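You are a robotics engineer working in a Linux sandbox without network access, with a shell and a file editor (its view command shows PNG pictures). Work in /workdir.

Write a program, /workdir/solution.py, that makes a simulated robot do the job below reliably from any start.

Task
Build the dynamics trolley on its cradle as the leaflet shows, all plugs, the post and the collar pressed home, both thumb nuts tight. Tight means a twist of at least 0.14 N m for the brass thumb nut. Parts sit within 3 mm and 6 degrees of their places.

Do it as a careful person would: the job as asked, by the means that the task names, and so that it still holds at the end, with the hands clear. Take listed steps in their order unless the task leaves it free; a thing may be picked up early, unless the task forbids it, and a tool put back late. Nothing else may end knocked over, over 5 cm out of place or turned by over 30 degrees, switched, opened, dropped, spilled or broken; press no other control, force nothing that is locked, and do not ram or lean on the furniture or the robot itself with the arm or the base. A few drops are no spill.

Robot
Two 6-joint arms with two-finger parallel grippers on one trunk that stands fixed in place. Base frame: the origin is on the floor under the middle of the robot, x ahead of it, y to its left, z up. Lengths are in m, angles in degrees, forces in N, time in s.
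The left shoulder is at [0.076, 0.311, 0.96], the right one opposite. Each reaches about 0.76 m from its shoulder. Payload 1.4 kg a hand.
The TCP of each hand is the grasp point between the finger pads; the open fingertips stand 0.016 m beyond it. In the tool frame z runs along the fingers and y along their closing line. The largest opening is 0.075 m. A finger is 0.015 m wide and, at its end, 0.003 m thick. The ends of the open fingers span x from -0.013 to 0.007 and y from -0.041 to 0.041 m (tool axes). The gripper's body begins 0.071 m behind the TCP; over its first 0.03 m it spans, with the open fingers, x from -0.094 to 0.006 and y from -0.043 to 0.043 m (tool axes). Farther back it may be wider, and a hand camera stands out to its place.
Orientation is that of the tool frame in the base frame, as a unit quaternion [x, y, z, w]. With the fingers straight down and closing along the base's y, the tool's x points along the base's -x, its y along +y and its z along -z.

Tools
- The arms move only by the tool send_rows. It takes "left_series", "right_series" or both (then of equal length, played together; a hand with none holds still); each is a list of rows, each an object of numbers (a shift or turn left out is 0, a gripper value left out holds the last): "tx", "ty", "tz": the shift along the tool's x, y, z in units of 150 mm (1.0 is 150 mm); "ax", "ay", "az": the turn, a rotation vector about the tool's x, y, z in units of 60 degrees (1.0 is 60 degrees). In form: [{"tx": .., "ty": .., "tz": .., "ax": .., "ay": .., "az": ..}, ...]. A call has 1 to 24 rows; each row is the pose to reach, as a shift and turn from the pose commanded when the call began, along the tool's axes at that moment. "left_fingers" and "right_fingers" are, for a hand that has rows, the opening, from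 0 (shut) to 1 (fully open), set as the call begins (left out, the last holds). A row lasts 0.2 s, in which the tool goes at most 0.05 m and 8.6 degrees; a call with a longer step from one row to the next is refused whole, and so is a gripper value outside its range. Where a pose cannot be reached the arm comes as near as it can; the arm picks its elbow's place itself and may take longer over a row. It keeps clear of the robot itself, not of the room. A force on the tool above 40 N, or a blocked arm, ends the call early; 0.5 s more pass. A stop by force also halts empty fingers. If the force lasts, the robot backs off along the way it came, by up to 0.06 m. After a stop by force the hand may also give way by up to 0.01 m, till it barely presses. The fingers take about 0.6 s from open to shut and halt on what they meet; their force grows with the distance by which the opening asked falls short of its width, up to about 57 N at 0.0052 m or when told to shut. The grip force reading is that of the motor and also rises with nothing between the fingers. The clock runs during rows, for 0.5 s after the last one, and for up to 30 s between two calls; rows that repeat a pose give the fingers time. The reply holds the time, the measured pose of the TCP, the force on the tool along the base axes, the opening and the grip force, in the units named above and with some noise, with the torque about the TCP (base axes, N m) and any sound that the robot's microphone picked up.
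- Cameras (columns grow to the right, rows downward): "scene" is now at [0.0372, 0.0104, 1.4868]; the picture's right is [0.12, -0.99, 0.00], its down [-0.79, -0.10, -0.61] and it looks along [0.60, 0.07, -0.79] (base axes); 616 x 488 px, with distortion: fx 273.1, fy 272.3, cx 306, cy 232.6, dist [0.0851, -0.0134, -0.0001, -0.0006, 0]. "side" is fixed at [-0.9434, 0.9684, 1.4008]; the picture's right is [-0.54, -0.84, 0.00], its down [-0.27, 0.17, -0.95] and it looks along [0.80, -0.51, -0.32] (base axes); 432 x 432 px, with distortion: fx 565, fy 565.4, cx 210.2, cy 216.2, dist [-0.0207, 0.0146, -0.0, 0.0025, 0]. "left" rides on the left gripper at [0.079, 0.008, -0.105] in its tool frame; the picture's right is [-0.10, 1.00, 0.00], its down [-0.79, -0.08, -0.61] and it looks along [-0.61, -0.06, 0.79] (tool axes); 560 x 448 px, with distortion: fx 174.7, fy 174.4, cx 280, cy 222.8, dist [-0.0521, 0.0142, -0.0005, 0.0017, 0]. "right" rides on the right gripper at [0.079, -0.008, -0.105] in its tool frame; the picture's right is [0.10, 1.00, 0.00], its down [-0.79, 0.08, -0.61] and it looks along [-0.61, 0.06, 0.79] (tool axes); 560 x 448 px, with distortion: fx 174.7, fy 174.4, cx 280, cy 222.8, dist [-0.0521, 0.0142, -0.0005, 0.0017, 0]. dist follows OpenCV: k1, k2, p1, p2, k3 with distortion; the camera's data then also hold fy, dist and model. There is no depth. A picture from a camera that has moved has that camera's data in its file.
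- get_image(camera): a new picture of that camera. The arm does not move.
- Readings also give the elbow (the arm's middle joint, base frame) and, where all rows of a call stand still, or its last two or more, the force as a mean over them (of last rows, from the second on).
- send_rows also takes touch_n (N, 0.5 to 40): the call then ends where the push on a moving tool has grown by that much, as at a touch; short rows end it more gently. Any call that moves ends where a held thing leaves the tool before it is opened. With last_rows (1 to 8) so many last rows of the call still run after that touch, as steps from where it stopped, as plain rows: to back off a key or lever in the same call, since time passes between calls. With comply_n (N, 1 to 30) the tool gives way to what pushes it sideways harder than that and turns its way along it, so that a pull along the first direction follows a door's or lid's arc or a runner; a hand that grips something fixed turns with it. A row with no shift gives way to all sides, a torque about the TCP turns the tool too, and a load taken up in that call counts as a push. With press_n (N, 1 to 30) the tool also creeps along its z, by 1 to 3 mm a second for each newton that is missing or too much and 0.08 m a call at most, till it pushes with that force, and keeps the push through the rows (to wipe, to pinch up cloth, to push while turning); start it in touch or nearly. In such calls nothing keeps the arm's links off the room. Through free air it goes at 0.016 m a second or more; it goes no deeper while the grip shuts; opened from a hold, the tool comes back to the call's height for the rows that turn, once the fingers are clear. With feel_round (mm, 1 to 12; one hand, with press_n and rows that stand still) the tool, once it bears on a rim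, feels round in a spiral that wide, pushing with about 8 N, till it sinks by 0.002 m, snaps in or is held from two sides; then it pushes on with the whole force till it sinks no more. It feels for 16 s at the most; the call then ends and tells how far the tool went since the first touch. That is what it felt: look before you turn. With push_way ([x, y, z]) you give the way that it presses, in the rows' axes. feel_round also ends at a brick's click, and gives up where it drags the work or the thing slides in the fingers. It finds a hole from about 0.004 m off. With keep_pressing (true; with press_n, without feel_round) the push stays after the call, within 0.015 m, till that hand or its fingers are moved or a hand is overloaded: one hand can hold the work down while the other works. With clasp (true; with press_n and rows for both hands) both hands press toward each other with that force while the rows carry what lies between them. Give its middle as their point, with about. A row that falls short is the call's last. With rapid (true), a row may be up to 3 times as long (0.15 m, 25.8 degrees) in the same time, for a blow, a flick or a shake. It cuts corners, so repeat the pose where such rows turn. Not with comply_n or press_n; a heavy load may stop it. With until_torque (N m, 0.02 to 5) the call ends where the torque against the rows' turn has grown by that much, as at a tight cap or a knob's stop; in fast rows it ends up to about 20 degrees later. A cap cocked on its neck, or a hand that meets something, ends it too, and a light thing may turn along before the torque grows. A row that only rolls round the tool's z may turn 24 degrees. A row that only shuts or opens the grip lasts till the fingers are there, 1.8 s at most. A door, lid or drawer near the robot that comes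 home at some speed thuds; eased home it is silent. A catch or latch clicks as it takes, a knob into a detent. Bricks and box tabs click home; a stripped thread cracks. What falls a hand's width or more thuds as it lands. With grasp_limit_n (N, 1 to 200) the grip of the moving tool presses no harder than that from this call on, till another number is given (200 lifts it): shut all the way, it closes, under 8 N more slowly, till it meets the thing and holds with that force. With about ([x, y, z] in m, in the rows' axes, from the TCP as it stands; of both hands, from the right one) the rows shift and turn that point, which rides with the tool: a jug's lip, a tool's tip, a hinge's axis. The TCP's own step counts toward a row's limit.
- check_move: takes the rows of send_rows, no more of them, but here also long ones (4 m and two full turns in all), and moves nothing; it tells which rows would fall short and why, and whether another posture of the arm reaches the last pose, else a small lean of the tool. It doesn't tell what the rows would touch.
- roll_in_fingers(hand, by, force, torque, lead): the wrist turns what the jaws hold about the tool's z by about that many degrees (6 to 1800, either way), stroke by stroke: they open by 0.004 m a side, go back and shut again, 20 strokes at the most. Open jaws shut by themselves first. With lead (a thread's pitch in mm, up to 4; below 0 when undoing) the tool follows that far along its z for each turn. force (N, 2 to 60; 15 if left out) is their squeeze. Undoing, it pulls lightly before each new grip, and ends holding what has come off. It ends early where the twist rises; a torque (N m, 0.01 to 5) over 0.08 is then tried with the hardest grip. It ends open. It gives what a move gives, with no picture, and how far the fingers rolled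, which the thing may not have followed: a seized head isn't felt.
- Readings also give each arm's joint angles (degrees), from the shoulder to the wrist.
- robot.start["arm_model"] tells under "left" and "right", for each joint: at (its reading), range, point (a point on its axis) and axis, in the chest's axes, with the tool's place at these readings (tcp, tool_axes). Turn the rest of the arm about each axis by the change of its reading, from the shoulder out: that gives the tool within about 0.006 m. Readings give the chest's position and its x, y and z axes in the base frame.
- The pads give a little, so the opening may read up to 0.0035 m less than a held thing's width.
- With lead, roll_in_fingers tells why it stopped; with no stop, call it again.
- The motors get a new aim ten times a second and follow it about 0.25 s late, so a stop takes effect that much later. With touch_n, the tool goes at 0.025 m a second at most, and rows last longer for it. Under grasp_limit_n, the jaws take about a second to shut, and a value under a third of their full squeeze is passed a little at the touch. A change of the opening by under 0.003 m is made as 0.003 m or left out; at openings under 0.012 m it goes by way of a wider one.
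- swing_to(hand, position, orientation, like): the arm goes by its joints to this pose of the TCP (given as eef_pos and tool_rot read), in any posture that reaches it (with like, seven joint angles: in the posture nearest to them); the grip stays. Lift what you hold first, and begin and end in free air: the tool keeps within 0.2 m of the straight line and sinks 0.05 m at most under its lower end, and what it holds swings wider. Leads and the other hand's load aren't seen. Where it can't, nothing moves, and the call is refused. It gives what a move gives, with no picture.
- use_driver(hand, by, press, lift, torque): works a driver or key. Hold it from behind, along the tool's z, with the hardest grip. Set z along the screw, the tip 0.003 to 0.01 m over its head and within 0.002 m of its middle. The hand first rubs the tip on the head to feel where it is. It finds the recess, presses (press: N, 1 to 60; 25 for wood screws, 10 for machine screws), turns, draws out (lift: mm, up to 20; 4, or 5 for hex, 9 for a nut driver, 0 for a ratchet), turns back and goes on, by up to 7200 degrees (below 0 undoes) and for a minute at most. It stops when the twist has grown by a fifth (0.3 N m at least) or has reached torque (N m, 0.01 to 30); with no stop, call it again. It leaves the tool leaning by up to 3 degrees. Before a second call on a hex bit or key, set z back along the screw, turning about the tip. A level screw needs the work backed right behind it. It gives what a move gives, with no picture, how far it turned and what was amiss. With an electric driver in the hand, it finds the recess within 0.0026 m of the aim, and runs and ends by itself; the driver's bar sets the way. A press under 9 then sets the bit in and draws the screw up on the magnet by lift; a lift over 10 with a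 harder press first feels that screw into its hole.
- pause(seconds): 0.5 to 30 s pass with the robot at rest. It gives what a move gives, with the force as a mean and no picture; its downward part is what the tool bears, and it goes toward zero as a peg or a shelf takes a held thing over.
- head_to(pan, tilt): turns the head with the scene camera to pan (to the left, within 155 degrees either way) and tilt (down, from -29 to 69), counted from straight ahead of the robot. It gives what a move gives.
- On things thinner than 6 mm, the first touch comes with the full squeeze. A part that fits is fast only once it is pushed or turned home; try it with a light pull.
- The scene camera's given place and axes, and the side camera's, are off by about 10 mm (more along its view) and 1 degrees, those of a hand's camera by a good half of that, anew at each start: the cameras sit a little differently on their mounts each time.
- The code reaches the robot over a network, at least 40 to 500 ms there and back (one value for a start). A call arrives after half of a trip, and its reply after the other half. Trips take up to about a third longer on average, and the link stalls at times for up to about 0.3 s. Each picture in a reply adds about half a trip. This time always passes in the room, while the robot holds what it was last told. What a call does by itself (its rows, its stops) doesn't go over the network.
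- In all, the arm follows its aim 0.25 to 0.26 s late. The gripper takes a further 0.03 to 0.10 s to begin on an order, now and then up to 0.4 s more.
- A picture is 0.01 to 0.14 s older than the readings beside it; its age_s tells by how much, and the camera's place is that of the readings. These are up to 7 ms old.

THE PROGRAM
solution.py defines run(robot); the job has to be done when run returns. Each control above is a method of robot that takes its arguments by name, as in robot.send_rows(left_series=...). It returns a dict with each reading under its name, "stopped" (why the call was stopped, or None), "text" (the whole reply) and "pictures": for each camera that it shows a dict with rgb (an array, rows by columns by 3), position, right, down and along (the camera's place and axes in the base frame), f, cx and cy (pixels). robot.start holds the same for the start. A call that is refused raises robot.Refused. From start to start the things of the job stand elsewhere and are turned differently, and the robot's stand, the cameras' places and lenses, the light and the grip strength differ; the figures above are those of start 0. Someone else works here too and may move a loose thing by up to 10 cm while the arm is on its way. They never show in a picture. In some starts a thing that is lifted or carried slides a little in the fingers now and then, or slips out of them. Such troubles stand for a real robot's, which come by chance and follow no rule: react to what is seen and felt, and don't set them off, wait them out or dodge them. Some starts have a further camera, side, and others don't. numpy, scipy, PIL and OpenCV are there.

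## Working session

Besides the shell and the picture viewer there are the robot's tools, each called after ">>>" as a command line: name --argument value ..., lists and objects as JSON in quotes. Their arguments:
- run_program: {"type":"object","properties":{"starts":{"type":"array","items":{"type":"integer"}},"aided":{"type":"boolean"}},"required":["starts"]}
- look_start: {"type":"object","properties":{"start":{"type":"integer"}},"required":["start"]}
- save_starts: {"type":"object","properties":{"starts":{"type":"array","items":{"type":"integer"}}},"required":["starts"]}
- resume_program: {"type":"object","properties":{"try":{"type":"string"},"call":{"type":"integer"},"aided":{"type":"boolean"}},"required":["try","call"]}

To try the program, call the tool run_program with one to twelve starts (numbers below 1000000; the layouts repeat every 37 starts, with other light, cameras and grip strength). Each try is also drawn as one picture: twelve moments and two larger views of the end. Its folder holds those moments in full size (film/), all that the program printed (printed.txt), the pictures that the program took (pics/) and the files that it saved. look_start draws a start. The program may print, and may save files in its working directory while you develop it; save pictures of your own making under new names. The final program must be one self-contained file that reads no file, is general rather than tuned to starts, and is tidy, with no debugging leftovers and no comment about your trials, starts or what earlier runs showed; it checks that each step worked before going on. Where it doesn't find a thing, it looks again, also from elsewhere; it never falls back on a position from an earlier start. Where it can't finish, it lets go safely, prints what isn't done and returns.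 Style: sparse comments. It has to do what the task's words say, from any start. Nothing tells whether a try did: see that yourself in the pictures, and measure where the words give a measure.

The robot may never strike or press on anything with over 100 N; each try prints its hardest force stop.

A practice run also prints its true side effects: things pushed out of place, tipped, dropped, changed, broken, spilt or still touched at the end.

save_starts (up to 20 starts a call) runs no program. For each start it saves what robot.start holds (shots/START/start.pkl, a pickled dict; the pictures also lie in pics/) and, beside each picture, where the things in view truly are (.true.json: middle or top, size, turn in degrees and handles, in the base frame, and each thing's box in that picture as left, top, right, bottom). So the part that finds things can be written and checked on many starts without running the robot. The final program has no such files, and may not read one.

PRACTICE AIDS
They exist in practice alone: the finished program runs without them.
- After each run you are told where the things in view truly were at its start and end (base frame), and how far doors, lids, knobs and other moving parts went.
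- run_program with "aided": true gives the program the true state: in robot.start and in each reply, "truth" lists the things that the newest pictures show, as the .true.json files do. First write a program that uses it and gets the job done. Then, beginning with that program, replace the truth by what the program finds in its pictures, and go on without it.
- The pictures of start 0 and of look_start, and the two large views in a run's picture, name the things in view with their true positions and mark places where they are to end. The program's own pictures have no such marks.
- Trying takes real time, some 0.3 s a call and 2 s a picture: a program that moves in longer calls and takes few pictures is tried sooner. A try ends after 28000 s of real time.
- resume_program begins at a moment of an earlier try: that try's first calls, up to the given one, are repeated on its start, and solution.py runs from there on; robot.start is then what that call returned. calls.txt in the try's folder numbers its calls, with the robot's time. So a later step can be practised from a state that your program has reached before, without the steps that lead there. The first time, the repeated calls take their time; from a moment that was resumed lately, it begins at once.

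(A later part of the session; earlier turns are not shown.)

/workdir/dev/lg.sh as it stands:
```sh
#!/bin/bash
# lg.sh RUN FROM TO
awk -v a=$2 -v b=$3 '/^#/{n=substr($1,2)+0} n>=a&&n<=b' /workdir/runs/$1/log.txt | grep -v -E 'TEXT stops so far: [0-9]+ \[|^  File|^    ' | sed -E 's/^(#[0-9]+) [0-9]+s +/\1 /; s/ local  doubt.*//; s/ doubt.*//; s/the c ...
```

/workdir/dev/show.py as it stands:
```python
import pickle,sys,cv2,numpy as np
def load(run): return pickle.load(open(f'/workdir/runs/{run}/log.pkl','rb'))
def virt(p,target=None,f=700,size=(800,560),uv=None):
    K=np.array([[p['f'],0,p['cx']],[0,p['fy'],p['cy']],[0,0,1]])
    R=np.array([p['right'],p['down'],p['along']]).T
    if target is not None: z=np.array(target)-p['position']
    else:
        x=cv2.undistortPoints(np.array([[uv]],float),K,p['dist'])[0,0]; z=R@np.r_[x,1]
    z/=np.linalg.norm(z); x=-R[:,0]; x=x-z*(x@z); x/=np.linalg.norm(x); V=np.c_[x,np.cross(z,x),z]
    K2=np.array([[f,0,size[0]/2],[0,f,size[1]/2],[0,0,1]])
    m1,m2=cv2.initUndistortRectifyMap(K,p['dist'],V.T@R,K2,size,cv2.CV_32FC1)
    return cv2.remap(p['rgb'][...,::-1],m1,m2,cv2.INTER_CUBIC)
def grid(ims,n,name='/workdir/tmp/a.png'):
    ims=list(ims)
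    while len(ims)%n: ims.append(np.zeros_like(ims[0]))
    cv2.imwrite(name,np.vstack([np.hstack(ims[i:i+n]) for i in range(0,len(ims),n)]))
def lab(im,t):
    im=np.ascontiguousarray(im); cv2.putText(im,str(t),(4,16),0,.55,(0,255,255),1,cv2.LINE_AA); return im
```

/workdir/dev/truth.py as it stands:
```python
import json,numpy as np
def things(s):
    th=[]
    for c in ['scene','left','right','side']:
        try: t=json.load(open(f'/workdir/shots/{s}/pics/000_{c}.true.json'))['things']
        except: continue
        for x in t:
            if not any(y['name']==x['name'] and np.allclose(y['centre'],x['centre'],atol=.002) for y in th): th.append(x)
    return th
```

```bash
cd /workdir && cat src/g_cell.py && cat src/e_belief.py
```

```text
class Trouble(Exception):
    """A step did not work as meant."""


FAULTS = Trouble, ArithmeticError, ValueError, cv2.error


class Cell:
    """The robot and what it knows of the table: looking, clearances and moves."""

    def __init__(self, robot):
        self.robot, self.belief = robot, Belief()
        self.hands = [Hand(self.belief, name, robot.start) for name in HANDS]
        top, others = room_shapes(520, 0)
        self.table = Body(self.belief, 'table', top, None, at(z=TABLE), spread((0, 0, 1.5), 0))
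        self.room = Body(self.belief, 'room', others, None, np.eye(4), np.zeros(6))
        self.head = Body(self.belief, 'scene', None, None, np.eye(4), np.zeros(6))
        self.things, self.current = [], None

    def other(self, hand):
        return self.hands[hand is self.hands[0]]

    def bodies(self):
        return self.hands + self.things + [self.table, self.room]

    def take_picture(self, hand):
        name = hand.name if hand else 'scene'
        picture = Picture(self.robot.get_image(camera=name)['pictures'][name])
        if hand:
            hand.moved_to(hand.chain.solve(picture.stated @ inv(hand.mount)))
            hand.picture = picture
        return picture

    def look(self, hand, *wanted):
        """Takes a picture with a hand's camera; returns how well each wanted body shows in it."""
        picture = self.take_picture(hand)
        if not hand.held and hand.opening > 20:
            self.belief.fit(picture, hand.camera, self.bodies(), [hand])
        return self.belief.see(picture, hand.camera, self.bodies(), wanted)

    def gaps(self, tools, points, limit, ignore=()):
        """For each tool pose, the least distance of points in its frame to the things around."""
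        if len(tools) > 500:
            points = np.broadcast_to(points, (len(tools), *points.shape[-2:]))
            return np.concatenate([self.gaps(tools[k:k + 500], points[k:k + 500], limit, ignore) for k in range(0, len(tools), 500)])
        world = apply(tools, points)
        best = np.full(world.shape[:-2], float(limit))
        low, high = world.reshape(-1, 3).min(0), world.reshape(-1, 3).max(0)
        for body in self.things + [self.table, self.room]:
            if body not in ignore and body.parent not in self.hands:
                T = body.pose
                corners = apply(T, body.shape.corners)
                if (corners.min(0) - limit < high).all() and (corners.max(0) + limit > low).all():
                    best = np.minimum(best, body.shape.distance(apply(inv(T), world), limit).min(-1))
        return best

    def load_points(self, hand):
        points = hand_points(hand.name, hand.opening)
        return np.vstack([points, apply(hand.held.local, hand.held.shape.skin(5))]) if hand.held else points

    def arms_gap(self, hand, q, other_q, limit, links_only=False):
        """The least distance between the two arms, with what they hold."""
        other = self.other(hand)
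        mine, theirs = hand.spheres(q), other.spheres(other_q)
        T, U = hand.pose_at(q), other.pose_at(other_q)
        best = min(limit, norm(mine[:, None] - theirs).min() - 84)
        for arm, tool, balls in ((hand, T, theirs), (other, U, mine)):
            best = min(best, arm.shape.distance(apply(inv(tool), balls), limit + 42).min() - 42)
        if not links_only and norm(T[:3, 3] - U[:3, 3]) < 480:
            points = apply(inv(U) @ T, self.load_points(hand))
            best = min(best, other.shape.distance(points, limit).min())
            if other.held:
                best = min(best, other.held.shape.distance(apply(inv(other.held.local), points), limit).min())
        return best

    def clearance(self, hand, path, limit):
        links = self.room.shape.distance(np.array([hand.spheres(q)[4:] for q in path]), limit + 50).min(1) - 50
        return np.minimum(links, self.gaps(np.array([hand.pose_at(q) for q in path]), self.load_points(hand), limit))

    def is_free(self, hand, path, margin):
        """Whether a path keeps a margin to everything, or draws clear of what is closer at its ends."""
        other = self.other(hand).q
        tips = np.array([apply(hand.pose_at(q), [(0, 0, 30), (90, 0, -110), (-90, 0, -80)]) for q in path])
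        run = np.r_[0, np.cumsum(norm(np.diff(tips, axis=0)).max(1) + 1e-6)]

        def keeps(gap, limit, spacing):
            along = np.linspace(0, run[-1], int(run[-1] / spacing) + 2)
            gaps = gap(np.array([np.interp(along, run, joint) for joint in path.T]).T, limit)
            ends = np.minimum(gaps[0] + 0.25 * np.maximum(along - 25, 0), gaps[-1] + 0.25 * np.maximum(along[::-1] - 25, 0))
            return (gaps >= np.minimum(ends, limit) - 1.5).all()

        return (hand.chain.room(path, EASE).min() > min(hand.chain.room(path[0], EASE), 0) - 0.5
                and all(keeps(functools.partial(self.clearance, hand), margin, spacing) for spacing in (40, 9))
                and keeps(lambda qs, limit: np.array([self.arms_gap(hand, q, other, limit) for q in qs]), margin + 10, 22))

    def call(self, control, **arguments):
        try:
            reply = control(**arguments)
        except self.robot.Refused as refusal:
            raise Trouble(f'a move was refused: {refusal}') from None
        if self.current and 'snap' in (reply.get('heard') or ''):
            self.current.snapped = True
        for hand in self.hands:
            hand.read(reply)
        return reply

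    def send(self, hand, aims, opening=None, **options):
        """Plays joint aims as rows."""
        if not np.isfinite(aims).all():
            raise Trouble(f'the {hand.name} arm cannot reach')
        scale = np.repeat([150, np.pi / 3], 3)
        if opening is not None:
            hand.asked = float(np.clip(opening, 0, 75))
            options[hand.name + '_fingers'] = hand.asked / 75
        rows, last = [], hand.aim
        low, high = hand.chain.bounds(21)
        for aim in np.clip(aims, low + 0.005, high - 0.005):
            d = unstep(inv(hand.chain.pose(last)) @ hand.chain.pose(aim))
            count = int(max(norm(d[:3]) / 42, np.degrees(norm(d[3:])) / 7.8)) + 1
            rows += list(np.linspace(last, aim, count + 1)[1:])
            last = aim
        for first in range(0, len(rows), 24):
            back, part = inv(hand.chain.pose(hand.aim)), rows[first:first + 24]
            series = [dict(zip(('tx', 'ty', 'tz', 'ax', 'ay', 'az'), (unstep(back @ hand.chain.pose(q)) / scale).tolist()))
                      for q in part]
            reply = self.call(self.robot.send_rows, **{hand.name + '_series': series}, **options)
            hand.aim = part[-1]
            if reply['stopped']:
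                for each in self.hands:
                    each.aim, each.synced = each.q, False
                hand.emptied = 'left the tool' in reply['stopped']
                raise Trouble(f'the {hand.name} arm stopped: {reply["stopped"]}')
            if 'out of reach' in reply['text']:
                hand.synced = False
                raise Trouble(f'the {hand.name} arm fell short')
        return reply

    def relax(self, hand, opening=None, **options):
        """Takes the load off the joints where they stand, and works the fingers."""
        self.send(hand, [hand.q + hand.bias] * 2, opening, **options)

    def follow(self, hand, path, rest=1, free=True, **options):
        """Draws the joints along a path; in free air their friction is learnt from where they end."""
        before, last = hand.q, path[-2] if len(path) > 1 else hand.q
        if np.abs(path[-1] - last).max() > np.radians(2):
            path = path[:-1] + [last + (path[-1] - last) * share for share in (0.5, 0.75, 0.9, 1)]
        aims = hand.lead(path)
        self.send(hand, aims + aims[-1:] * rest, **options)
        goal = hand.pose_at(path[-1])
        if free and hand.synced and (norm(goal[:3, 3] - hand.pose[:3, 3]) > 20 or angle(goal, hand.pose) > 5):
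            hand.synced = False
            raise Trouble(f'the {hand.name} arm is held up')
        pull = (hand.aim - hand.bias - path[-1]) / hand.friction(path[-1])
        moved = (np.abs(pull) > 0.99) & (np.abs(hand.q - before) > np.radians(0.1))
        miss = np.clip(path[-1] - hand.q, -0.008, 0.008) * moved * (free and hand.q[2] > np.radians(48))
        hand.drag = np.clip(hand.drag + 0.15 * miss * pull, 0.001, 0.02)
        hand.trim = hand.trim + 0.12 * miss

    def slide(self, hand, T, pace=12.0, **options):
        """Moves the tool in a straight line, as far as the arm allows."""
        start = hand.pose
        count = int(max(norm(T[:3, 3] - start[:3, 3]), 3 * angle(start, T)) / pace) + 1
        self.follow(hand, [hand.nearest(blend(start, T, (k + 1) / count)) for k in range(count)], **options)

    def route(self, hand, goal, detours=27, margin=22):
        """A free path of the joints to the goal, or None."""
        def raised(q, height):
            for lift in (height, height / 2, 0):
                T = at(z=lift) @ hand.pose_at(q)
                if lift == 0 or hand.room(T) > 0:
                    return hand.joints(T)

        def backed(q):
            T = hand.pose_at(q) @ at(z=-70)
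            return hand.joints(T) if hand.room(T) > 0 else q

        tops = [[raised(hand.q, h), raised(goal, h)] for h in (60, 140)] + [[backed(hand.q), backed(goal)]]
        ways = [[]] + tops + [[a, hand.home, b] for a, b in tops]
        ways += [[tops[k % 3][0], (hand.q + goal + hand.home) / 3 + self.belief.random.normal(0, 0.3, 6), tops[k // 3 % 3][1]]
                 for k in range(detours)]
        for way in ways:
            path = [hand.q]
            for q in way + [goal]:
                A, B = hand.pose_at(path[-1]), hand.pose_at(q)
                size = max(norm(A[:3, 3] - B[:3, 3]) / 28, angle(A, B) / 6, np.degrees(np.abs(q - path[-1]).max()) / 6)
                path += list(np.linspace(path[-1], q, int(size) + 2)[1:])
            if self.is_free(hand, np.array(path), margin):
                return path[1:]
        return None

    def travel(self, hand, goal, opening=None, shoo=True):
        """Goes to a pose or to joint angles through free air; shoo sends the other arm out of the way if need be."""
        if goal.ndim == 2:
            pose, goal = goal, hand.nearest(goal)
            if norm((hand.pose_at(goal) - pose)[:3, 3]) > 15:
                raise Trouble(f'the {hand.name} arm cannot reach')
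        other = self.other(hand)
        path = self.route(hand, goal) if not shoo or self.arms_gap(hand, goal, other.q, 22) >= 22 else None
        if path is None and shoo and np.abs(other.q - other.home).max() > 0.1:
            away = self.route(other, other.home) or self.route(other, other.home, margin=9)
            if away:
                self.follow(other, away)
            path = self.route(hand, goal)
        path = path or self.route(hand, goal, margin=9)
        if path is None:
            raise Trouble(f'the {hand.name} arm has no free way')
        self.follow(hand, path, opening=opening)
        if not hand.synced and min(self.clearance(hand, [hand.q], 25)[0], self.arms_gap(hand, hand.q, other.q, 25)) >= 20:
            self.swing(hand, goal)

    def swing(self, hand, q):
        """An absolute move, after which the commanded pose is known again."""
        T = hand.chain.pose(q)
        self.call(self.robot.swing_to, hand=hand.name, position=(T[:3, 3] / 1000).tolist(),
                  orientation=Rotation.from_matrix(T[:3, :3]).as_quat().tolist(), like=np.insert(np.degrees(q), 2, 0).tolist())
        hand.aim, hand.synced = q, True

    def settle(self, hand, T, point, slack, tries=7):
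        """Creeps to the pose till a point that rides with the tool is within slack; returns the miss in slacks.

        Its miss is counted after the shoulder alone has brought it to the right height."""
        local = apply(inv(T), point)
        for left in range(tries, -1, -1):
            now = hand.pose
            J = hand.jacobian(apply(now, local))
            weights = np.eye(6)
            weights[:2, 2] = -J[:2, 1] / J[2, 1]
            weights /= slack[:, None]
            miss = weights @ np.r_[point - apply(now, local), rotvec(T[:3, :3] @ now[:3, :3].T)]
            size = max(norm(miss[:2]), np.abs(miss[2:]).max())
            if size < 1 or not left:
                return size
            # Each joint that moves may stick or jump, so as few as possible do.
            options = []
            for use in itertools.product((False, True), repeat=6):
                A = weights @ J * use
                change = np.linalg.solve(A.T @ A + np.eye(6) * 300, A.T @ miss)
                if any(use) and hand.chain.room(hand.q + change, EASE) > min(hand.chain.room(hand.q, EASE), 1) - 0.1:
                    scatter = np.hypot(hand.SCATTER, 0.25 * change)
                    options.append((((miss - A @ change) ** 2).sum() + ((A * scatter) ** 2).sum(), change))
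            if not options:
                return size
            self.jog(hand, min(options, key=lambda option: option[0])[1])

    def jog(self, hand, change):
        """Moves joints by a little. Small steps are made as short pulses, which do not overshoot."""
        way, size, before = np.sign(change), np.abs(change), hand.q
        rest = hand.q + hand.bias
        pulsed = (size < np.radians(0.45)) & (np.arange(6) > 0)
        first = rest + way * (hand.friction(hand.q) + np.where(pulsed, hand.stiction + 1.6 * size, size))
        then = np.where(pulsed, rest + change, first)
        self.send(hand, [np.where(way != 0, aim, hand.aim) for aim in (first, then)])
        short = np.clip(size - (hand.q - before) * way, -0.004, 0.004) * np.abs(way)
        hand.stiction = np.clip(hand.stiction + 0.8 * short * pulsed, -0.003, 0.012)
        hand.drag = np.clip(hand.drag + 0.4 * short * ~pulsed * (short < 0.7 * size), 0.001, 0.02)

    def push_aim(self, hand, force, point):
        load = hand.jacobian(point)[:3].T @ force / hand.STIFFNESS
        return hand.q + hand.bias + load + np.sign(load) * np.minimum(np.abs(load), hand.friction(hand.q))

    def push(self, hand, force, point):
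        """Leans on what the hand touches, with a force at a point."""
        goal = self.push_aim(hand, force, point)
        count = int(np.degrees(np.abs(goal - hand.aim).max()) / 4) + 1
        self.send(hand, list(np.linspace(hand.aim, goal, count + 1)[1:]) + [goal])
def spread(shift, degrees):
    """Standard deviations of a pose, from a number or three for its shift and for its turn."""
    return np.r_[np.ones(3) * shift, np.ones(3) * np.radians(degrees)]


class Belief:
    """One Kalman filter over all poses and over the errors of the arms and cameras."""

    def __init__(self):
        self.cover = np.zeros((0, 0))
        self.owners = []
        self.random = np.random.default_rng(0)

    def enrol(self, owner, sigma):
        n = len(self.cover)
        self.cover = np.pad(self.cover, (0, len(sigma)))
        self.cover[n:, n:] = np.diag(np.square(sigma))
        self.owners.append(owner)
        return slice(n, n + len(sigma))

    def nudge(self, change):
        for owner in self.owners:
            owner.nudge(change[owner.slot])

    def save(self):
        return self.cover.copy(), [(owner.parent, owner.local.copy()) for owner in self.owners]

    def restore(self, saved):
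        self.cover = saved[0].copy()
        for owner, (parent, local) in zip(self.owners, saved[1]):
            owner.parent, owner.local = parent, local.copy()

    def between(self, body, other):
        """How the body's pose relative to the other follows the filter's state, in the body's frame."""
        return twist_map(inv(body.pose)) @ (body.twists() - other.twists())

    def doubt(self, body, other):
        A = self.between(body, other)
        return A @ self.cover @ A.T

    def learn(self, A, gap, sigma):
        gain = np.linalg.solve(A @ self.cover @ A.T + np.diag(np.square(sigma)), A @ self.cover).T
        self.nudge(gain @ gap)
        self.cover -= gain @ A @ self.cover
        self.cover = (self.cover + self.cover.T) / 2

    def search(self, picture, camera, bodies, group, anchor):
        """Tries many poses of the group within its doubt; returns the best as a step in the anchor's frame."""
        scene = [(b.shape, b.pose) for b in bodies]
        wanted = [bodies.index(b) for b in group]
        frame, view, doubt = anchor.pose, camera.pose, self.doubt(anchor, camera)
        best, cloud, prior = np.eye(4), 1.7 * doubt, np.linalg.pinv(doubt, 1e-12)
        for blur, count in ((2.5, 3000), (1.6, 1500), (1.0, 900), (0.7, 500)):
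            move = frame @ best @ inv(frame)
            for k in wanted:
                scene[k] = bodies[k].shape, move @ bodies[k].pose
            outline = Outline(picture, view, scene, wanted, 2.0, 1.6)
            if len(outline.uv) < 10:
                break
            pick = self.random.permutation(len(outline.uv))[:200]
            steps = self.random.multivariate_normal(np.zeros(6), cloud, count, check_valid='ignore')
            steps[0] = 0
            shifts = np.einsum('nij,kj->kni', outline.motion()[pick] @ twist_map(frame @ best), steps)
            if blur > 1 and np.median(norm(shifts)) < 1.2 * blur:
                continue
            total = steps + unstep(best)
            score = outline.match(outline.uv[pick] + shifts, blur, 1.2 * blur + 0.7, pick).mean(1)
            top = np.argsort(0.002 * ((total @ prior) * total).sum(1) - score)[:25]
            best, cloud = best @ step(steps[top[0]]), np.cov(steps[top].T) + 0.02 * cloud
        return unstep(best)

    def fit(self, picture, camera, bodies, group):
        """Matches a group that moves as one to the picture; returns how well each body shows."""
        saved, anchor, n = self.save(), group[0], len(self.cover)
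        wanted = [bodies.index(b) for b in group]

        def trace():
            return Outline(picture, camera.pose, [(b.shape, b.pose) for b in bodies], wanted)

        outline, total = trace(), np.zeros(n)
        if len(outline.uv) < 10:
            return {}
        A = self.between(anchor, camera)
        motion = outline.motion() @ twist_map(anchor.pose) @ A
        if np.median(((motion @ self.cover) * motion).sum((1, 2))) > 1.0:
            found = self.search(picture, camera, bodies, group, anchor)
            total = self.cover @ A.T @ np.linalg.solve(A @ self.cover @ A.T + 1e-12 * np.eye(6), found)
            self.nudge(total)
            outline = trace()
        for reach in (3, 2, 2):
            if len(outline.uv) < 10:
                self.restore(saved)
                return {}
            offset, weight = outline.measure(outline.uv, reach)
            across = np.einsum('ni,nij->nj', outline.normal, outline.motion())
            members = [(outline.body == k, bodies[k].twists() - camera.twists()) for k in wanted if k in outline.body]
            change = np.zeros(n)
            for _ in range(4):
                H, g = np.zeros((n, n)), np.zeros(n)
                for own, twists in members:
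                    J, r = across[own], offset[own]
                    w = weight[own] / (1 + ((r - J @ (twists @ change)) / (reach / 3)) ** 2)
                    w /= 0.3 ** 2 * (1 + w.sum() / 60)
                    # Blur may swell or shrink a whole outline, so its size says little.
                    swell = J.T @ w / (w.sum() + 0.25 ** -2)
                    H += twists.T @ (J.T @ (J * w[:, None]) - np.outer(swell, J.T @ w)) @ twists
                    g += twists.T @ (J.T @ (w * r) - swell * (w @ r))
                after = np.linalg.solve(np.eye(n) + self.cover @ H, self.cover)
                change = after @ (g + H @ total) - total
            self.nudge(change)
            total += change
            outline = trace()
            if norm(change @ np.swapaxes(motion, 1, 2)).max() < 0.4:
                break
        match = outline.match() if len(outline.uv) else np.zeros(0)
        if len(match) < 10 or match.mean() < 0.22:
            self.restore(saved)
            return {b: 0.0 for b in group}
        self.cover = (after + after.T) / 2
        return {bodies[k]: match[outline.body == k].mean() for k in wanted if (outline.body == k).sum() >= 8}

    def see(self, picture, camera, bodies, wanted):
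        """Learns from one picture, group by group, the large and well known things first."""
        todo, scores = list(wanted), {}
        while todo:
            anchor = todo[0]
            slack = [np.diag(self.doubt(b, anchor)) @ np.repeat([1, b.shape.radius ** 2], 3) for b in todo]
            group = [b for b, s in zip(todo, slack) if s < 2.0 ** 2]
            scores.update(self.fit(picture, camera, bodies, group))
            todo = [b for b in todo if b not in group]
        return scores


class Body:
    """A rigid thing, placed relative to its parent."""

    def __init__(self, belief, name, shape, parent, local, sigma):
        self.belief, self.name, self.shape, self.parent, self.local = belief, name, shape, parent, local.copy()
        self.slot = belief.enrol(self, sigma)

    @property
    def pose(self):
        return self.local if self.parent is None else self.parent.pose @ self.local

    @property
    def middle(self):
        return apply(self.pose, self.shape.centre) if self.shape else self.pose[:3, 3]

    def nudge(self, change):
        self.local = self.local @ step(change)

    def twists(self):
        out = np.zeros((6, len(self.belief.cover))) if self.parent is None else self.parent.twists()
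        out[:, self.slot] = twist_map(self.pose)
        return out

    def attach(self, parent):
        """Gives the body a new parent and leaves it where it is."""
        F = np.eye(len(self.belief.cover))
        F[self.slot] = self.belief.between(self, parent)
        self.belief.cover = F @ self.belief.cover @ F.T
        self.parent, self.local = parent, inv(parent.pose) @ self.pose

    def loosen(self, sigma, frame=None):
        """Adds doubt, given about the body's middle along the axes of a frame (the world's if None)."""
        axes = at(*self.middle)
        if frame is not None:
            axes[:3, :3] = frame[:3, :3]
        G = twist_map(inv(self.pose) @ axes) * sigma
        self.belief.cover[self.slot, self.slot] += G @ G.T

    def put(self, parent, local, sigma):
        """Forgets what was known and starts again from this place."""
        self.parent, self.local = parent, local.copy()
        self.belief.cover[self.slot] = self.belief.cover[:, self.slot] = 0
        self.loosen(sigma)
```

```bash
cd /workdir && bash dev/lg.sh 039_start235 1150 1215; cat tmp/sh.py; cat dev/lib.py | head -150
```

```text
#1153 twists [0.06 0.07 0.02 0.04 0.04 0.06 0.09 0.08 0.07 0.07 0.06 0.05 0.13 0.17 0.29 0.41] 2220.0 19.4
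#1156 look r cradle 0.38 nut 0.65
#1156 DONE 9 nut cpu 110
#1156 PLAN post 1.0 [('r', 11, 10)] 1s
#1158 look r board 0.76 post 0.54
#1160 look r board 0.76 post 0.39
#1163 settle 1.38 in 3
#1168 settle 3.07 in 4
#1170 closed 10.6/11.2 [-2.8 -1.4 1.3][0.1 -0.8 -0.1]
#1171 look r board 0.78 post 0.60
#1179 locate rl 0.37 moved [0.1 -0.3 3.9][-1.7 0.2 -0.2] T? 
#1182 locate rl 0.28 moved [0 0 0][-0.6 0.5 0.1] T? 
#1189 settle 15.34 in 6
#1189 ready [-3.4 2.2 34.6]1 T? F[-5 -1 10]
#1190 sunk [-3.7 2.5 34.0]1 T? F[-5 -2 12]
#1206 swept 16 [-2.4 0.9 36.0]1 T? F[0 1 2]
#1207 ENTER post False [-3.0 1.3 34.2]1 T? F[-1 -0 12] lean 14
#1208 sunk [-3.0 1.6 34.6]1 T? F[-2 0 8]
#1215 settle 11.99 in 6
#1215 ready [-1.4 0.4 34.3]1 T? F[-3 -1 12]
import sys; sys.path.insert(0,'/workdir/dev')
from show import grid,lab
import cv2,glob
ims=[]
for a in sys.argv[2:]:
    run,ns=a.split(':'); d=glob.glob(f'/workdir/runs/{run}')[0]
    for n in ns.split(','): ims.append(cv2.imread(f'{d}/ov/{int(n):04d}.jpg'))
grid(ims,int(sys.argv[1]))
import sys,os,pickle,time,glob,traceback,json
sys.path.insert(0,'/workdir/dev')
for _f in sorted(glob.glob(os.environ.get('SRC','/workdir/src')+'/*.py')): exec(compile(open(_f).read(),_f,'exec'))
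np.set_printoptions(precision=2,suppress=True,linewidth=170)
from show import grid,lab
from truth import things
def overlay(pic,cam,bodies,wanted,scale=3,box=None,flip=True):
    im=cv2.resize(np.clip(pic.rgb[...,::-1],0,255).astype(np.uint8),None,fx=scale,fy=scale,interpolation=cv2.INTER_CUBIC)
    o=Outline(pic,cam,[(b.shape,b.pose) for b in bodies],[bodies.index(b) for b in wanted],3)
    if len(o.uv):
        for (u,v),m in zip((o.uv+.5)*scale-.5,o.match()): cv2.circle(im,(int(u*16),int(v*16)),13,(0,255,0) if m>.3 else (255,0,255),-1,cv2.LINE_AA,4)
    if box: im=im[box[1]*scale:box[3]*scale,box[0]*scale:box[2]*scale]
    return cv2.rotate(im,cv2.ROTATE_180) if flip else im
class Rec:
    """Records all calls."""
    def __init__(s,robot,n=0): pickle.dump(robot.start,open("start.pkl","wb")); s.robot=robot; s.start=robot.start; s.Refused=robot.Refused; s.log=[]; s.n=n; s.t=0; s.truth=s.last_truth=None
    def __getattr__(s,name):
        if name.startswith('__'): raise AttributeError(name)
        def f(**k):
            r=getattr(s.robot,name)(**k); s.n+=1; s.t=r.get('time_s',s.t)
            with open('calls.pkl','ab') as fh: pickle.dump((s.n,name,k,{a:b for a,b in r.items() if a!='pictures'}),fh)
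            if r.get('pictures'):
                os.makedirs('raw',exist_ok=True); pickle.dump(r,open(f'raw/{s.n:04d}.pkl','wb'))
            if 'truth' in r: s.last_truth=r['truth']
            if 'truth' in r and name=='get_image': s.truth=r['truth']
            return r
        return f
    def save(s): pickle.dump(s.start,open('start.pkl','wb'))
def calls(d):
    out={}
    with open(d+'/calls.pkl','rb') as f, contextlib.suppress(EOFError):
        while 1: n,*r=pickle.load(f); out[n]=r
    return out
class Replay:
    Refused=RuntimeError
    def __init__(s,run): s.start,s.log=pickle.load(open(glob.glob(f'/workdir/runs/{run}/log.pkl')[0],'rb')); s.i=0; s.n=0; s.t=0; s.truth=s.last_truth=None
    def __getattr__(s,name):
        if name.startswith('__'): raise AttributeError(name)
        def f(**k):
            n,nm,kk,r=s.log[s.i]; assert nm==name,(n,nm,name); s.i+=1; s.n=n; s.t=r.get('time_s',s.t)
            if 'truth' in r: s.last_truth=r['truth']
            if 'truth' in r and name=='get_image': s.truth=r['truth']
            return r
        return f
def dump(c,name):
    r=c.robot; c.robot=None
    try:
        class P(pickle.Pickler):
            def persistent_id(s,o):
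                for k,v in c.kinds.items():
                    if o is v: return ('kind',k)
                    if o is v.shape: return ('shape',k)
                if o is c.kinds: return ('kinds',0)
                if isinstance(o,type) and globals().get(o.__name__) is o: return ('cls',o.__name__)
        for h in c.hands: h.picture._tones={}
        P(open(name,'wb')).dump(c)
    finally: c.robot=r
def load(name,robot=None):
    kinds=make_kinds()
    class U(pickle.Unpickler):
        def persistent_load(s,p): return globals()[p[1]] if p[0]=='cls' else kinds if p[0]=='kinds' else kinds[p[1]] if p[0]=='kind' else kinds[p[1]].shape
    c=U(open(name,'rb')).load(); c.robot=robot; return c
def fmt(v,n=1): return '['+' '.join(f'{x:.{n}f}' for x in np.ravel(v))+']'
def six(d): return fmt(d[:3])+fmt(np.degrees(d[3:]))
NAMES={'wheel set':'wheel set','ballast block':'ballast','trolley deck':'deck','brass mass':'brass mass','red mass':'red mass','timing card':'card','axle keeper':'keeper','brass thumb nut':'nut','mass post':'post','grip collar':'collar','card clip':'clip','red buffer':'buffer','tow hitch':'tow eye'}
def talkative(base):
    class Dev(base):
        def say(s,*a): print(f'#{s.robot.n} {s.robot.t:.0f}s',*a,flush=True)
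        def call(s,control,**k):
            r=super().call(control,**k)
            extra=[l for l in r['text'].split('\n') if l.strip() and not l.startswith(('time_s','left_','right_','chest','head')) and 'joints allow' not in l]
            extra=[l for l in extra if not l.startswith('stops so far')]
            if extra: s.say('   TEXT',' | '.join(extra)[:400],fmt(max((h.force for h in s.hands),key=norm)))
            return r
        def look(s,hand,*wanted):
            sc=super().look(hand,*wanted); s.compare()
            if wanted:
                p=s.current if s.current in wanted else None; first=wanted[0]
                if p or not (s.current and s.holder(s.current)): s.say(f'  look {hand.name[0]}',first.name,f'{sc.get(first,9):.2f}',*([p.name,f'{sc.get(p,9):.2f}'] if p else []))
                s.picture(hand,p or s.current or first,wanted)
            return sc
        def true(s,part,ref=None):
            ts=[t for t in s.robot.last_truth or [] if NAMES.get(t['name'])==part.name]
            if not ts: return 'T?'
            t=min(ts,key=lambda t:norm(np.array(t['centre'])*1000-part.middle))
            return 'T'+fmt(np.array(t['centre'])*1000-(part.middle if ref is None else ref))+f"/{t['tilt']}"
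        def state(s,part):
            o=s.offset(part); h=s.holder(part)
            return fmt(o[0])+f'{o[1]:.0f} '+s.true(part,apply(part.carrier.pose@part.place,part.shape.centre))+(' F'+fmt(h.force,0) if h else '')
        def locate(s,part,eyes,*a):
            before=part.local.copy(); t=time.time(); r=super().locate(part,eyes,*a)
            if getattr(s,'mute',0): s.say('    scan',f'{r:.2f}',s.true(part)); return r
            s.say('  locate',''.join(e.name[0] for e in eyes),f'{r:.2f}','moved',six(unstep(inv(before)@part.local)),s.true(part),f'{time.time()-t:.0f}s' if time.time()-t>4 else '')
            for e in eyes: s.picture(e,part,list(dict.fromkeys(s.family(s.cradle)+[part])),e.pn)
            return r
        def take_picture(s,hand):
            r=super().take_picture(hand)
            if hand: hand.pn=s.robot.n
            return r
        def sink(s,part,h):
            if h<part.travel: s.say('  ready',s.state(part))
            super().sink(part,h); s.say('  sunk',s.state(part))
        def has_entered(s,part):
            r=super().has_entered(part); s.say('ENTER',part.name,r,s.state(part),'lean',round(np.degrees(np.arccos(np.clip(-s.holder(part).pose[2,2],-1,1))))); return r
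        def sweep(s,part,*a):
            n=s.robot.n; super().sweep(part,*a)
            if s.robot.n>n: s.say('  swept',s.robot.n-n,s.state(part))
        def zigzag(s,part,*a):
            n=s.robot.n; super().zigzag(part,*a); s.say('  zigzag',s.robot.n-n,s.state(part))
        def gauge(s,part):
            r=super().gauge(part); s.say('  gauge',f'{r:.1f}',s.state(part)); return r
        def lower_home(s,part):
            r=super().lower_home(part); s.say('HOME',part.name,r,s.state(part)); return r
        def push(s,hand,force,point):
            super().push(hand,force,point)
            if norm(force)>8: s.say('  press',fmt(force,0),s.state(s.current),fmt(hand.force,0))
        def press_home(s,part):
            r=super().press_home(part); s.say('HOME',part.name,part.snapped,s.state(part)); return r
        def review(s,part,eyes):
            r=super().review(part,eyes); s.say('REVIEW',part.name,f'{r:.2f}',s.state(part)); return r
        def poke(s,part,*a):
            s.say('POKE',part.name); return super().poke(part,*a)
        def follow(s,hand,path,*a,**k):
            try: super().follow(hand,path,*a,**k)
            except Trouble: s.say('FOLLOW',fmt(np.degrees(path[-1])),fmt(np.degrees(hand.q-path[-1]))); raise
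        def persist(s,what,action):
            def act(attempt):
                try: return action(attempt)
                except Exception as e:
                    s.say('TROUBLE',type(e).__name__,e,'<'.join(f.name+str(f.lineno) for f in traceback.extract_tb(e.__traceback__)[::-1] if 'lib.py' not in f.filename)); raise
            return super().persist(what,act)
        def mount(s,name,*a):
            super().mount(name,*a); s.say('DONE',len(STEPS)-len(s.todo),name,f'cpu {time.process_time():.0f}')
            try: dump(s,f's{s.robot.n}.pkl')
            except Exception as e: s.say('no dump',repr(e))
        def draw_out(s,part):
            if part.forced: s.say('DRAW OUT',part.name)
            super().draw_out(part)
        def compare(s):
            told=s.__dict__.setdefault('_told',{})
            for t in s.robot.truth or []:
                ps=[p for p in s.parts if p.name==NAMES.get(t['name'])]
                if ps and all(p.found for p in ps) and s.robot.n>14:
                    d=min((np.array(t['centre'])*1000-apply(p.pose,p.shape.centre) for p in ps),key=norm)
                    if norm(d)>9 and norm(told.get(t['name'],0)-d)>6: s.say('  TRUTH',t['name'],fmt(d,0),t['centre'],t['yaw'],t['tilt']); told[t['name']]=d
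        def settle(s,hand,*a,**k):
            n=s.robot.n; r=super().settle(hand,*a,**k)
            if r>1: s.say(f'  settle {r:.2f} in',s.robot.n-n)
            return r
        def picture(s,hand,p,wanted,n=None):
```

```bash
cd /workdir/tmp && python3 sh.py 3 039_start235:1158,1160,1171,1178,1179,1182 ; ls ../runs/039_start235/ov | sed -n '/115[0-9]/,/1200/p' | head -30
```

```text
1156.jpg
1158.jpg
1160.jpg
1171.jpg
1178.jpg
1179.jpg
1181.jpg
1182.jpg
1290.jpg
1291.jpg
1342.jpg
1354.jpg
1366.jpg
1370.jpg
1371.jpg
1381.jpg
1397.jpg
1412.jpg
1421.jpg
1432.jpg
1433.jpg
1435.jpg
1436.jpg
1449.jpg
1468.jpg
1490.jpg
1505.jpg
1509.jpg
1510.jpg
1516.jpg
```

View /workdir/tmp/a.png

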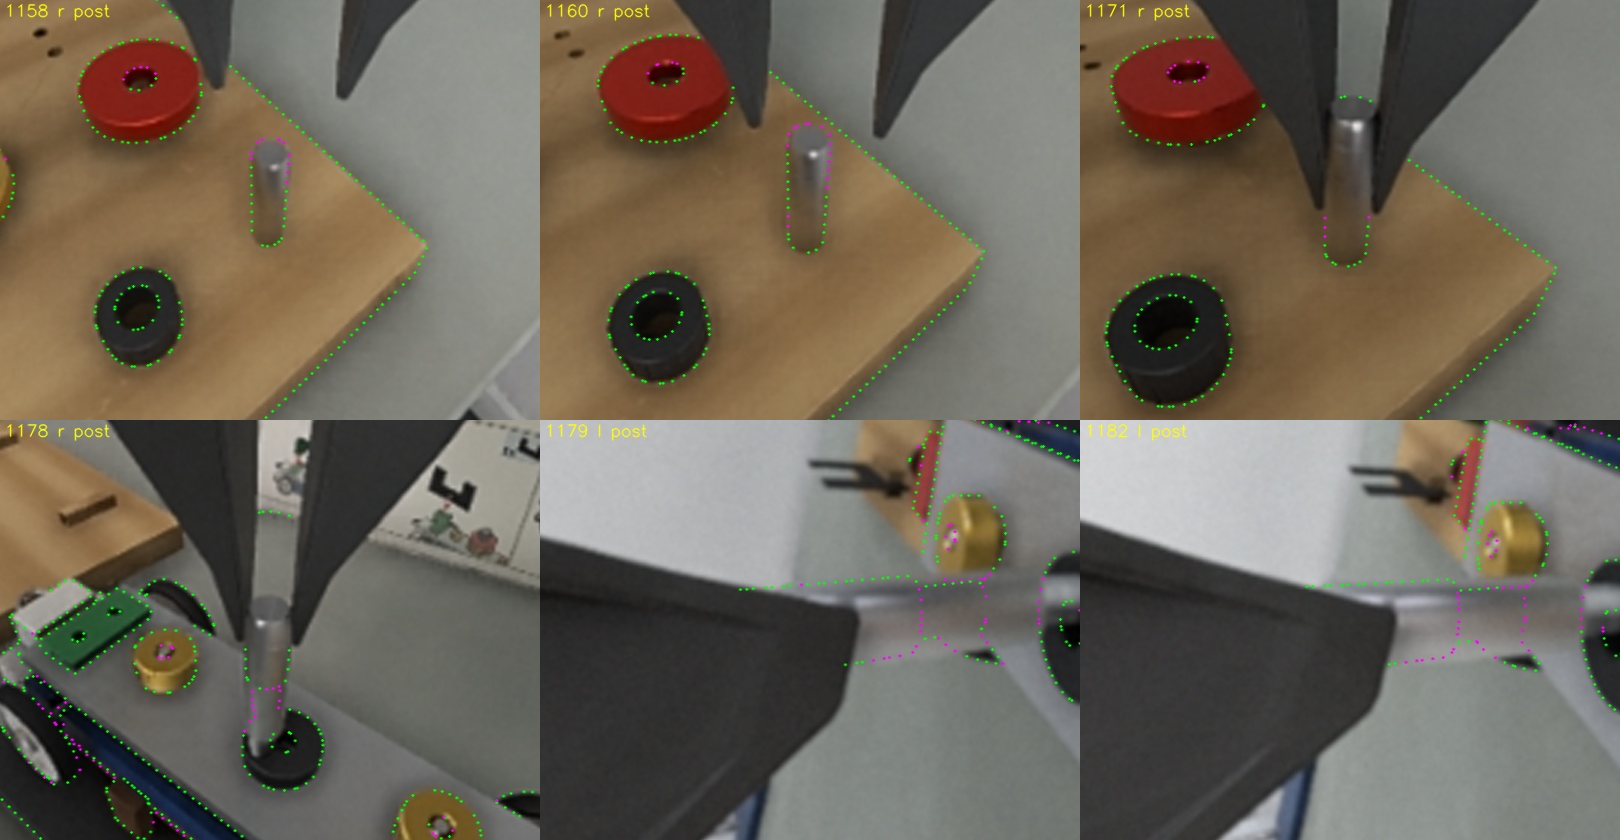

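```bash
cd /workdir && cat tmp/rows.py; python3 tmp/rows.py 039_start235 1160 1182; sed -n 150,260p dev/lib.py
```

```text
import sys; sys.path.insert(0,'/workdir/dev')
from lib import *
def rows(run):
    st=pickle.load(open(f'/workdir/runs/{run}/start.pkl','rb')); log=[(n,*v) for n,v in calls(f'/workdir/runs/{run}').items()]
    class R: start=st
    c=Cell(R); cmd={}; sc=np.repeat([150,np.pi/3],3)
    for n,name,k,r in log:
        if name=='get_image': continue
        for h in c.hands:
            q0=h.q; h.read(r)
            if name=='swing_to' and k['hand']==h.name:
                T=at(*np.array(k['position'])*1000); T[:3,:3]=Rotation.from_quat(k['orientation']).as_matrix(); cmd[h.name]=T
            if h.name+'_series' in k and h.name in cmd:
                a0=h.chain.solve(cmd[h.name])
                rows=k[h.name+'_series']; Ts=[cmd[h.name]@step(np.array([w.get(x,0) for x in ('tx','ty','tz','ax','ay','az')])*sc) for w in rows]; cmd[h.name]=Ts[-1]
                yield n,h,q0,a0,h.chain.solve(np.array(Ts)),r
            if r['stopped']: cmd[h.name]=h.chain.pose(h.q)
if __name__=='__main__':
    a,b=map(int,sys.argv[2:4])
    for n,h,q0,a0,aims,r in rows(sys.argv[1]):
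        if n>b: break
        if n>=a:
            print(n,h.name[0],'q0',fmt(np.degrees(q0)),'dq',fmt(np.degrees(h.q-q0),2),'F',fmt(h.force))
            print('     aims-q0',fmt(np.degrees(a0-q0),2),'->',*[fmt(np.degrees(x-q0),2) for x in aims[-4:]])
1161 r q0 [-38.5 22.9 112.2 34.0 90.5 5.4] dq [0.08 -0.01 0.38 0.62 0.19 0.01] F [-0.3 0.4 1.3]
     aims-q0 [0.49 0.90 0.09 -0.06 0.90 0.29] -> [0.65 0.90 0.09 1.88 0.90 0.84] [0.65 0.90 0.09 1.88 0.90 -0.04]
1162 r q0 [-38.4 22.9 112.6 34.6 90.7 5.4] dq [0.24 -0.05 -0.00 -1.01 0.19 -0.00] F [0.9 -0.9 0.1]
     aims-q0 [0.57 0.91 -0.29 1.27 0.70 -0.05] -> [0.63 -1.91 -0.29 -0.76 0.70 0.94] [0.63 -0.09 -0.29 -0.76 0.70 0.01]
1163 r q0 [-38.1 22.8 112.6 33.6 90.9 5.4] dq [-0.00 0.00 -0.01 0.08 -0.20 -0.03] F [0.3 0.5 1.1]
     aims-q0 [0.39 -0.04 -0.29 0.26 0.51 0.01] -> [0.39 -1.97 -0.29 2.07 -1.22 0.99] [0.39 -0.03 -0.29 0.95 -0.28 -0.01]
1164 r q0 [-38.1 22.8 112.5 33.7 90.7 5.4] dq [0.07 4.43 2.60 -6.81 0.08 0.01] F [-0.3 -0.5 1.7]
     aims-q0 [0.39 -0.04 -0.28 0.87 -0.08 0.02] -> [0.43 3.93 1.79 -4.59 0.39 0.60] [0.45 4.64 2.21 -5.70 0.50 0.63] [0.48 5.37 2.61 -6.81 0.62 0.66] [0.48 5.37 2.61 -6.81 0.62 0.66]
1165 r q0 [-38.1 27.3 115.1 26.9 90.8 5.4] dq [0.09 -0.05 0.20 0.13 -0.18 0.22] F [2.7 -1.5 0.3]
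     aims-q0 [0.41 0.94 0.01 -0.00 0.53 0.66] -> [0.41 -2.11 0.01 2.09 -1.15 1.23] [0.41 -0.11 0.01 0.85 -0.14 0.09]
1166 r q0 [-38.0 27.2 115.3 27.0 90.6 5.6] dq [0.01 -0.03 0.42 -0.02 0.05 0.01] F [0.7 -1.2 -0.1]
     aims-q0 [0.33 -0.06 -0.20 0.72 0.04 -0.12] -> [0.33 -2.24 -0.20 0.72 1.18 -0.12] [0.33 -0.19 -0.20 0.72 0.20 -0.12]
1167 r q0 [-38.0 27.2 115.8 27.0 90.6 5.6] dq [0.02 -0.23 -0.05 0.00 0.05 -0.34] F [-1.5 0.7 -1.3]
     aims-q0 [0.32 -0.16 -0.62 0.74 0.15 -0.14] -> [0.32 -2.17 -1.80 0.74 0.15 -1.26] [0.32 -0.15 -1.80 0.74 0.15 -0.19]
1168 r q0 [-38.0 27.0 115.7 27.0 90.7 5.3] dq [-0.07 -0.13 -0.13 -0.96 -0.09 0.03] F [-1.1 0.8 -0.7]
     aims-q0 [0.30 0.08 -1.75 0.74 0.09 0.15] -> [0.30 -2.20 -1.75 -0.55 0.09 1.16] [0.30 -0.17 -1.75 -0.55 0.09 0.19]
1169 r q0 [-38.0 26.8 115.6 26.0 90.6 5.3] dq [-0.11 0.06 -0.03 -0.12 0.05 -0.04] F [-0.6 0.7 -0.6]
     aims-q0 [0.37 -0.03 -1.62 0.40 0.18 0.15] -> [-0.04 0.17 -0.76 0.55 0.11 -0.08] [-0.04 0.17 -0.76 0.55 0.11 -0.08]
1170 r q0 [-38.1 26.9 115.6 25.9 90.6 5.3] dq [-0.07 -0.04 0.01 -0.01 0.04 0.02] F [-0.9 -0.1 -0.2]
     aims-q0 [0.07 0.11 -0.73 0.67 0.06 -0.04] -> [-0.04 0.17 -0.76 0.55 0.11 -0.08] [-0.04 0.17 -0.76 0.55 0.11 -0.08]
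1172 r q0 [-38.2 26.9 115.6 25.9 90.7 5.3] dq [-0.00 -3.66 -2.68 6.50 -0.00 0.00] F [0.2 0.2 -2.6]
     aims-q0 [0.03 0.21 -0.77 0.56 0.08 -0.10] -> [0.05 -3.76 -3.35 5.70 0.09 -0.09] [0.05 -4.42 -3.82 6.83 0.09 -0.09] [0.05 -5.05 -4.31 7.96 0.09 -0.09] [0.05 -5.05 -4.31 7.96 0.09 -0.09]
1173 r q0 [-38.2 23.2 112.9 32.4 90.7 5.3] dq [63.86 24.15 -54.14 30.18 -2.47 -9.18] F [5.4 3.1 2.2]
     aims-q0 [0.05 -1.39 -1.64 1.46 0.10 -0.09] -> [63.48 23.66 -59.72 34.39 -2.77 -9.84] [63.48 23.40 -56.95 31.90 -2.77 -9.84] [63.48 23.27 -55.57 30.65 -2.77 -9.84] [63.48 23.19 -54.74 29.90 -2.77 -9.84]
1174 r q0 [25.6 47.4 58.8 62.6 88.2 -3.9] dq [0.03 -0.17 0.32 -0.28 0.02 -0.04] F [5.3 3.6 2.0]
     aims-q0 [-0.39 -0.96 -0.60 -0.28 -0.30 -0.65] -> [-0.39 -1.02 -0.05 -0.78 -0.30 -0.65] [-0.39 -1.02 -0.05 -0.78 -0.30 -0.65]
1175 l q0 [-28.9 7.7 95.6 76.1 90.5 -28.3] dq [0.00 0.00 0.00 0.00 0.00 0.00] F [0.6 0.5 0.4]
     aims-q0 [0.02 0.18 -0.00 -0.20 0.12 0.16] -> [0.02 0.18 -0.00 -0.20 0.12 0.16]
1176 l q0 [-28.9 7.7 95.6 76.1 90.5 -28.3] dq [67.30 12.63 34.74 -97.20 -11.48 -56.91] F [-0.6 0.4 1.8]
     aims-q0 [0.02 0.18 -0.00 -0.20 0.12 0.16] -> [58.70 11.85 30.95 -86.44 -10.81 -50.54] [61.62 12.38 32.46 -90.73 -11.31 -53.04] [64.54 12.92 33.98 -95.02 -11.82 -55.54] [67.46 13.46 35.49 -99.31 -12.32 -58.04]
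1177 l q0 [38.4 20.3 130.4 -21.1 79.0 -85.2] dq [13.51 17.15 -8.36 -18.94 -0.51 -9.08] F [-1.6 3.4 2.8]
     aims-q0 [0.15 0.83 0.75 -2.11 -0.84 -1.13] -> [13.65 17.04 -8.06 -19.77 -0.00 -8.93] [13.75 17.81 -8.80 -19.80 0.08 -8.88] [13.81 18.32 -9.29 -19.81 0.14 -8.85] [13.81 18.32 -9.29 -19.81 0.14 -8.85]
1180 r q0 [25.7 47.0 59.4 61.9 88.2 -3.9] dq [-1.17 -3.11 5.72 -4.74 -2.23 -0.05] F [3.0 1.6 6.8]
     aims-q0 [-0.40 -0.67 -0.70 -0.09 -0.27 -0.62] -> [-1.07 -1.93 2.85 -3.64 -1.26 -0.78] [-1.43 -2.08 4.17 -5.36 -1.70 -0.81] [-1.78 -2.21 5.43 -7.06 -2.14 -0.84] [-1.78 -2.21 5.43 -7.06 -2.14 -0.84]
        def picture(s,hand,p,wanted,n=None):
            n=n or s.robot.n
            os.makedirs('ov',exist_ok=True)
            uv=hand.picture.project(apply(inv(hand.camera.pose),apply(p.pose,p.shape.centre)))
            u,v=np.clip(uv,(90,70),hand.picture.size-(90,70)).astype(int)
            try: cv2.imwrite(f'ov/{n:04d}.jpg',lab(overlay(hand.picture,hand.camera.pose,s.bodies(),list(wanted),3,(u-90,v-70,u+90,v+70)),f'{n} {hand.name[0]} {p.name}'))
            except Exception as e: print(e)
        def twists(s,*a):
            out=[]
            try:
                for t in super().twists(*a): out.append(t); yield t
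            finally: s.say('  twists',fmt(out,2),a[1].turned,f'{a[0].opening:.1f}')
        def strokes(s,*a):
            h,g=super().strokes(*a); s.say('STROKES',h.name,len(g),round(np.degrees(np.arccos(np.clip(-g[0,2,2],-1,1))))); return h,g
        def close_on(s,part,grip,*a):
            try: super().close_on(part,grip,*a)
            finally: s.say('  closed',f'{grip.hand.opening:.1f}/{grip.width:.1f}',six(unstep(inv(part.pose@grip.pose)@grip.hand.pose)))
        def plan(s,part,*a):
            t=time.time(); r=super().plan(part,*a); s.focus=part
            lean=lambda T:round(np.degrees(np.arccos(np.clip(-T[2,2],-1,1))))
            s.say('PLAN',part.name,f'{r[0]:.1f}',[(g.hand.name[0],round(float(g.width)),lean(part.pose@g.pose)) for g in r[1] or []],f'{time.time()-t:.0f}s'); return r
        def rel(s,a,b):
            ts={NAMES.get(t['name']):t for t in s.robot.last_truth or []}
            if a not in ts or b not in ts: return 'R?'
            return 'R'+fmt((np.array(ts[a]['centre'])-ts[b]['centre'])*1000)+f" tilt {ts[a]['tilt']} yaw {ts[a]['yaw']}/{ts[b]['yaw']}"
        def shift_board(s,way,whim):
            b=s.knob.parent; before=b.pose; s.say('SHIFT',fmt(way,0))
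            super().shift_board(way,whim); s.say('SHIFTED',six(unstep(inv(before)@b.pose)),'off',six(unstep(inv(s.cradle.pose@b.place)@b.pose)))
        def examine(s,card):
            before=card.local.copy(); s.mute=True
            try: super().examine(card)
            finally: s.mute=False
            s.say('EXAMINE moved',six(unstep(inv(before)@card.local)),s.true(card),'tilt',round(np.degrees(np.arccos(card.pose[2,2]))),f'{s.showing(card,s.hands):.2f}')
            for e in s.hands: s.picture(e,card,[card]+s.hands,e.pn)
        def centre(s,card,eyes):
            s.say('CENTRE',s.state(card),s.rel('card','clip')); super().centre(card,eyes); s.say('CENTRED',s.state(card),s.rel('card','clip'))
        def confirm(s,part,*a):
            try: super().confirm(part,*a)
            finally:
                if part.name=='card': s.say('CARD',s.state(part),s.rel('card','clip'))
        def mind_pins(s,part,views):
            before=part.local.copy(); super().mind_pins(part,views); s.say('  pins',part.name,'flipped' if angle(before,part.local)>90 else 'kept')
        def square_up(s,part):
            before=part.pose; super().square_up(part); s.say('  square',six(unstep(inv(before)@part.pose)))
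        def inspect(s,part,spot):
            r=super().inspect(part,spot); s.say('inspect',part.name,fmt(spot),f'{r:.2f}',six(unstep(part.pose))); return r
    Dev.__qualname__=Dev.__name__='Dev'; globals()['Dev']=Dev
    return Dev
def sheet(run,ns,cols=3):
    d=glob.glob(f'/workdir/runs/{run}*')[0]
    fs=[f for f in sorted(glob.glob(d+'/ov/*.jpg')) if int(f[-8:-4]) in ns]
    grid([cv2.imread(f) for f in fs],cols)
import contextlib
TOP=globals().get('Builder') or Turner
def refresh(c):
    c.cradle.shape=cradle_shape(); c.chassis.shape=chassis_shape(); c.table.shape,c.room.shape=room_shapes(*c.cradle.pose[:2,3])
    for b,(extras,_) in zip(c.boards,BOARDS): b.shape=Shape(BOARD,*extras)
@contextlib.contextmanager
def quiet():
    with open('log.txt','w') as f, contextlib.redirect_stdout(f): yield
    print(''.join(open('log.txt').readlines()[-1:])[:200])
def zoom(run,ns,cols=3,crop=(120,90,420,330),s=1):
    d=glob.glob(f'/workdir/runs/{run}*')[0]; ims=[]
    for n in ns:
        im=cv2.imread(f'{d}/ov/{n:04d}.jpg')[crop[1]:crop[3],crop[0]:crop[2]]; ims.append(lab(cv2.resize(im,None,fx=s,fy=s,interpolation=cv2.INTER_AREA if s<1 else cv2.INTER_CUBIC),n))
    grid(ims,cols)
class Again:
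    """Replays a recorded run; raises Halt at call `until`."""
    Refused=type('Refused',(Exception,),{})
    class Halt(BaseException): pass
    def __init__(s,run,n=0,until=10**9):
        s.d=glob.glob(f'/workdir/runs/{run}')[0]; s.log=calls(s.d); s.n=n; s.t=0; s.until=until; s.truth=s.last_truth=None
        s.start=pickle.load(open(s.d+'/start.pkl','rb')) if os.path.exists(s.d+'/start.pkl') else None
    def __getattr__(s,name):
        if name.startswith('__'): raise AttributeError(name)
        def f(**k):
            if s.n>=s.until or s.n+1 not in s.log: raise s.Halt
            s.n+=1; nm,kk,r=s.log[s.n]; assert nm==name,(s.n,nm,name)
            if name=='get_image': r=pickle.load(open(f'{s.d}/raw/{s.n:04d}.pkl','rb'))
            s.t=r.get('time_s',s.t)
            if 'truth' in r: s.last_truth=r['truth']
            if 'truth' in r and name=='get_image': s.truth=r['truth']
            return r
        return f
```

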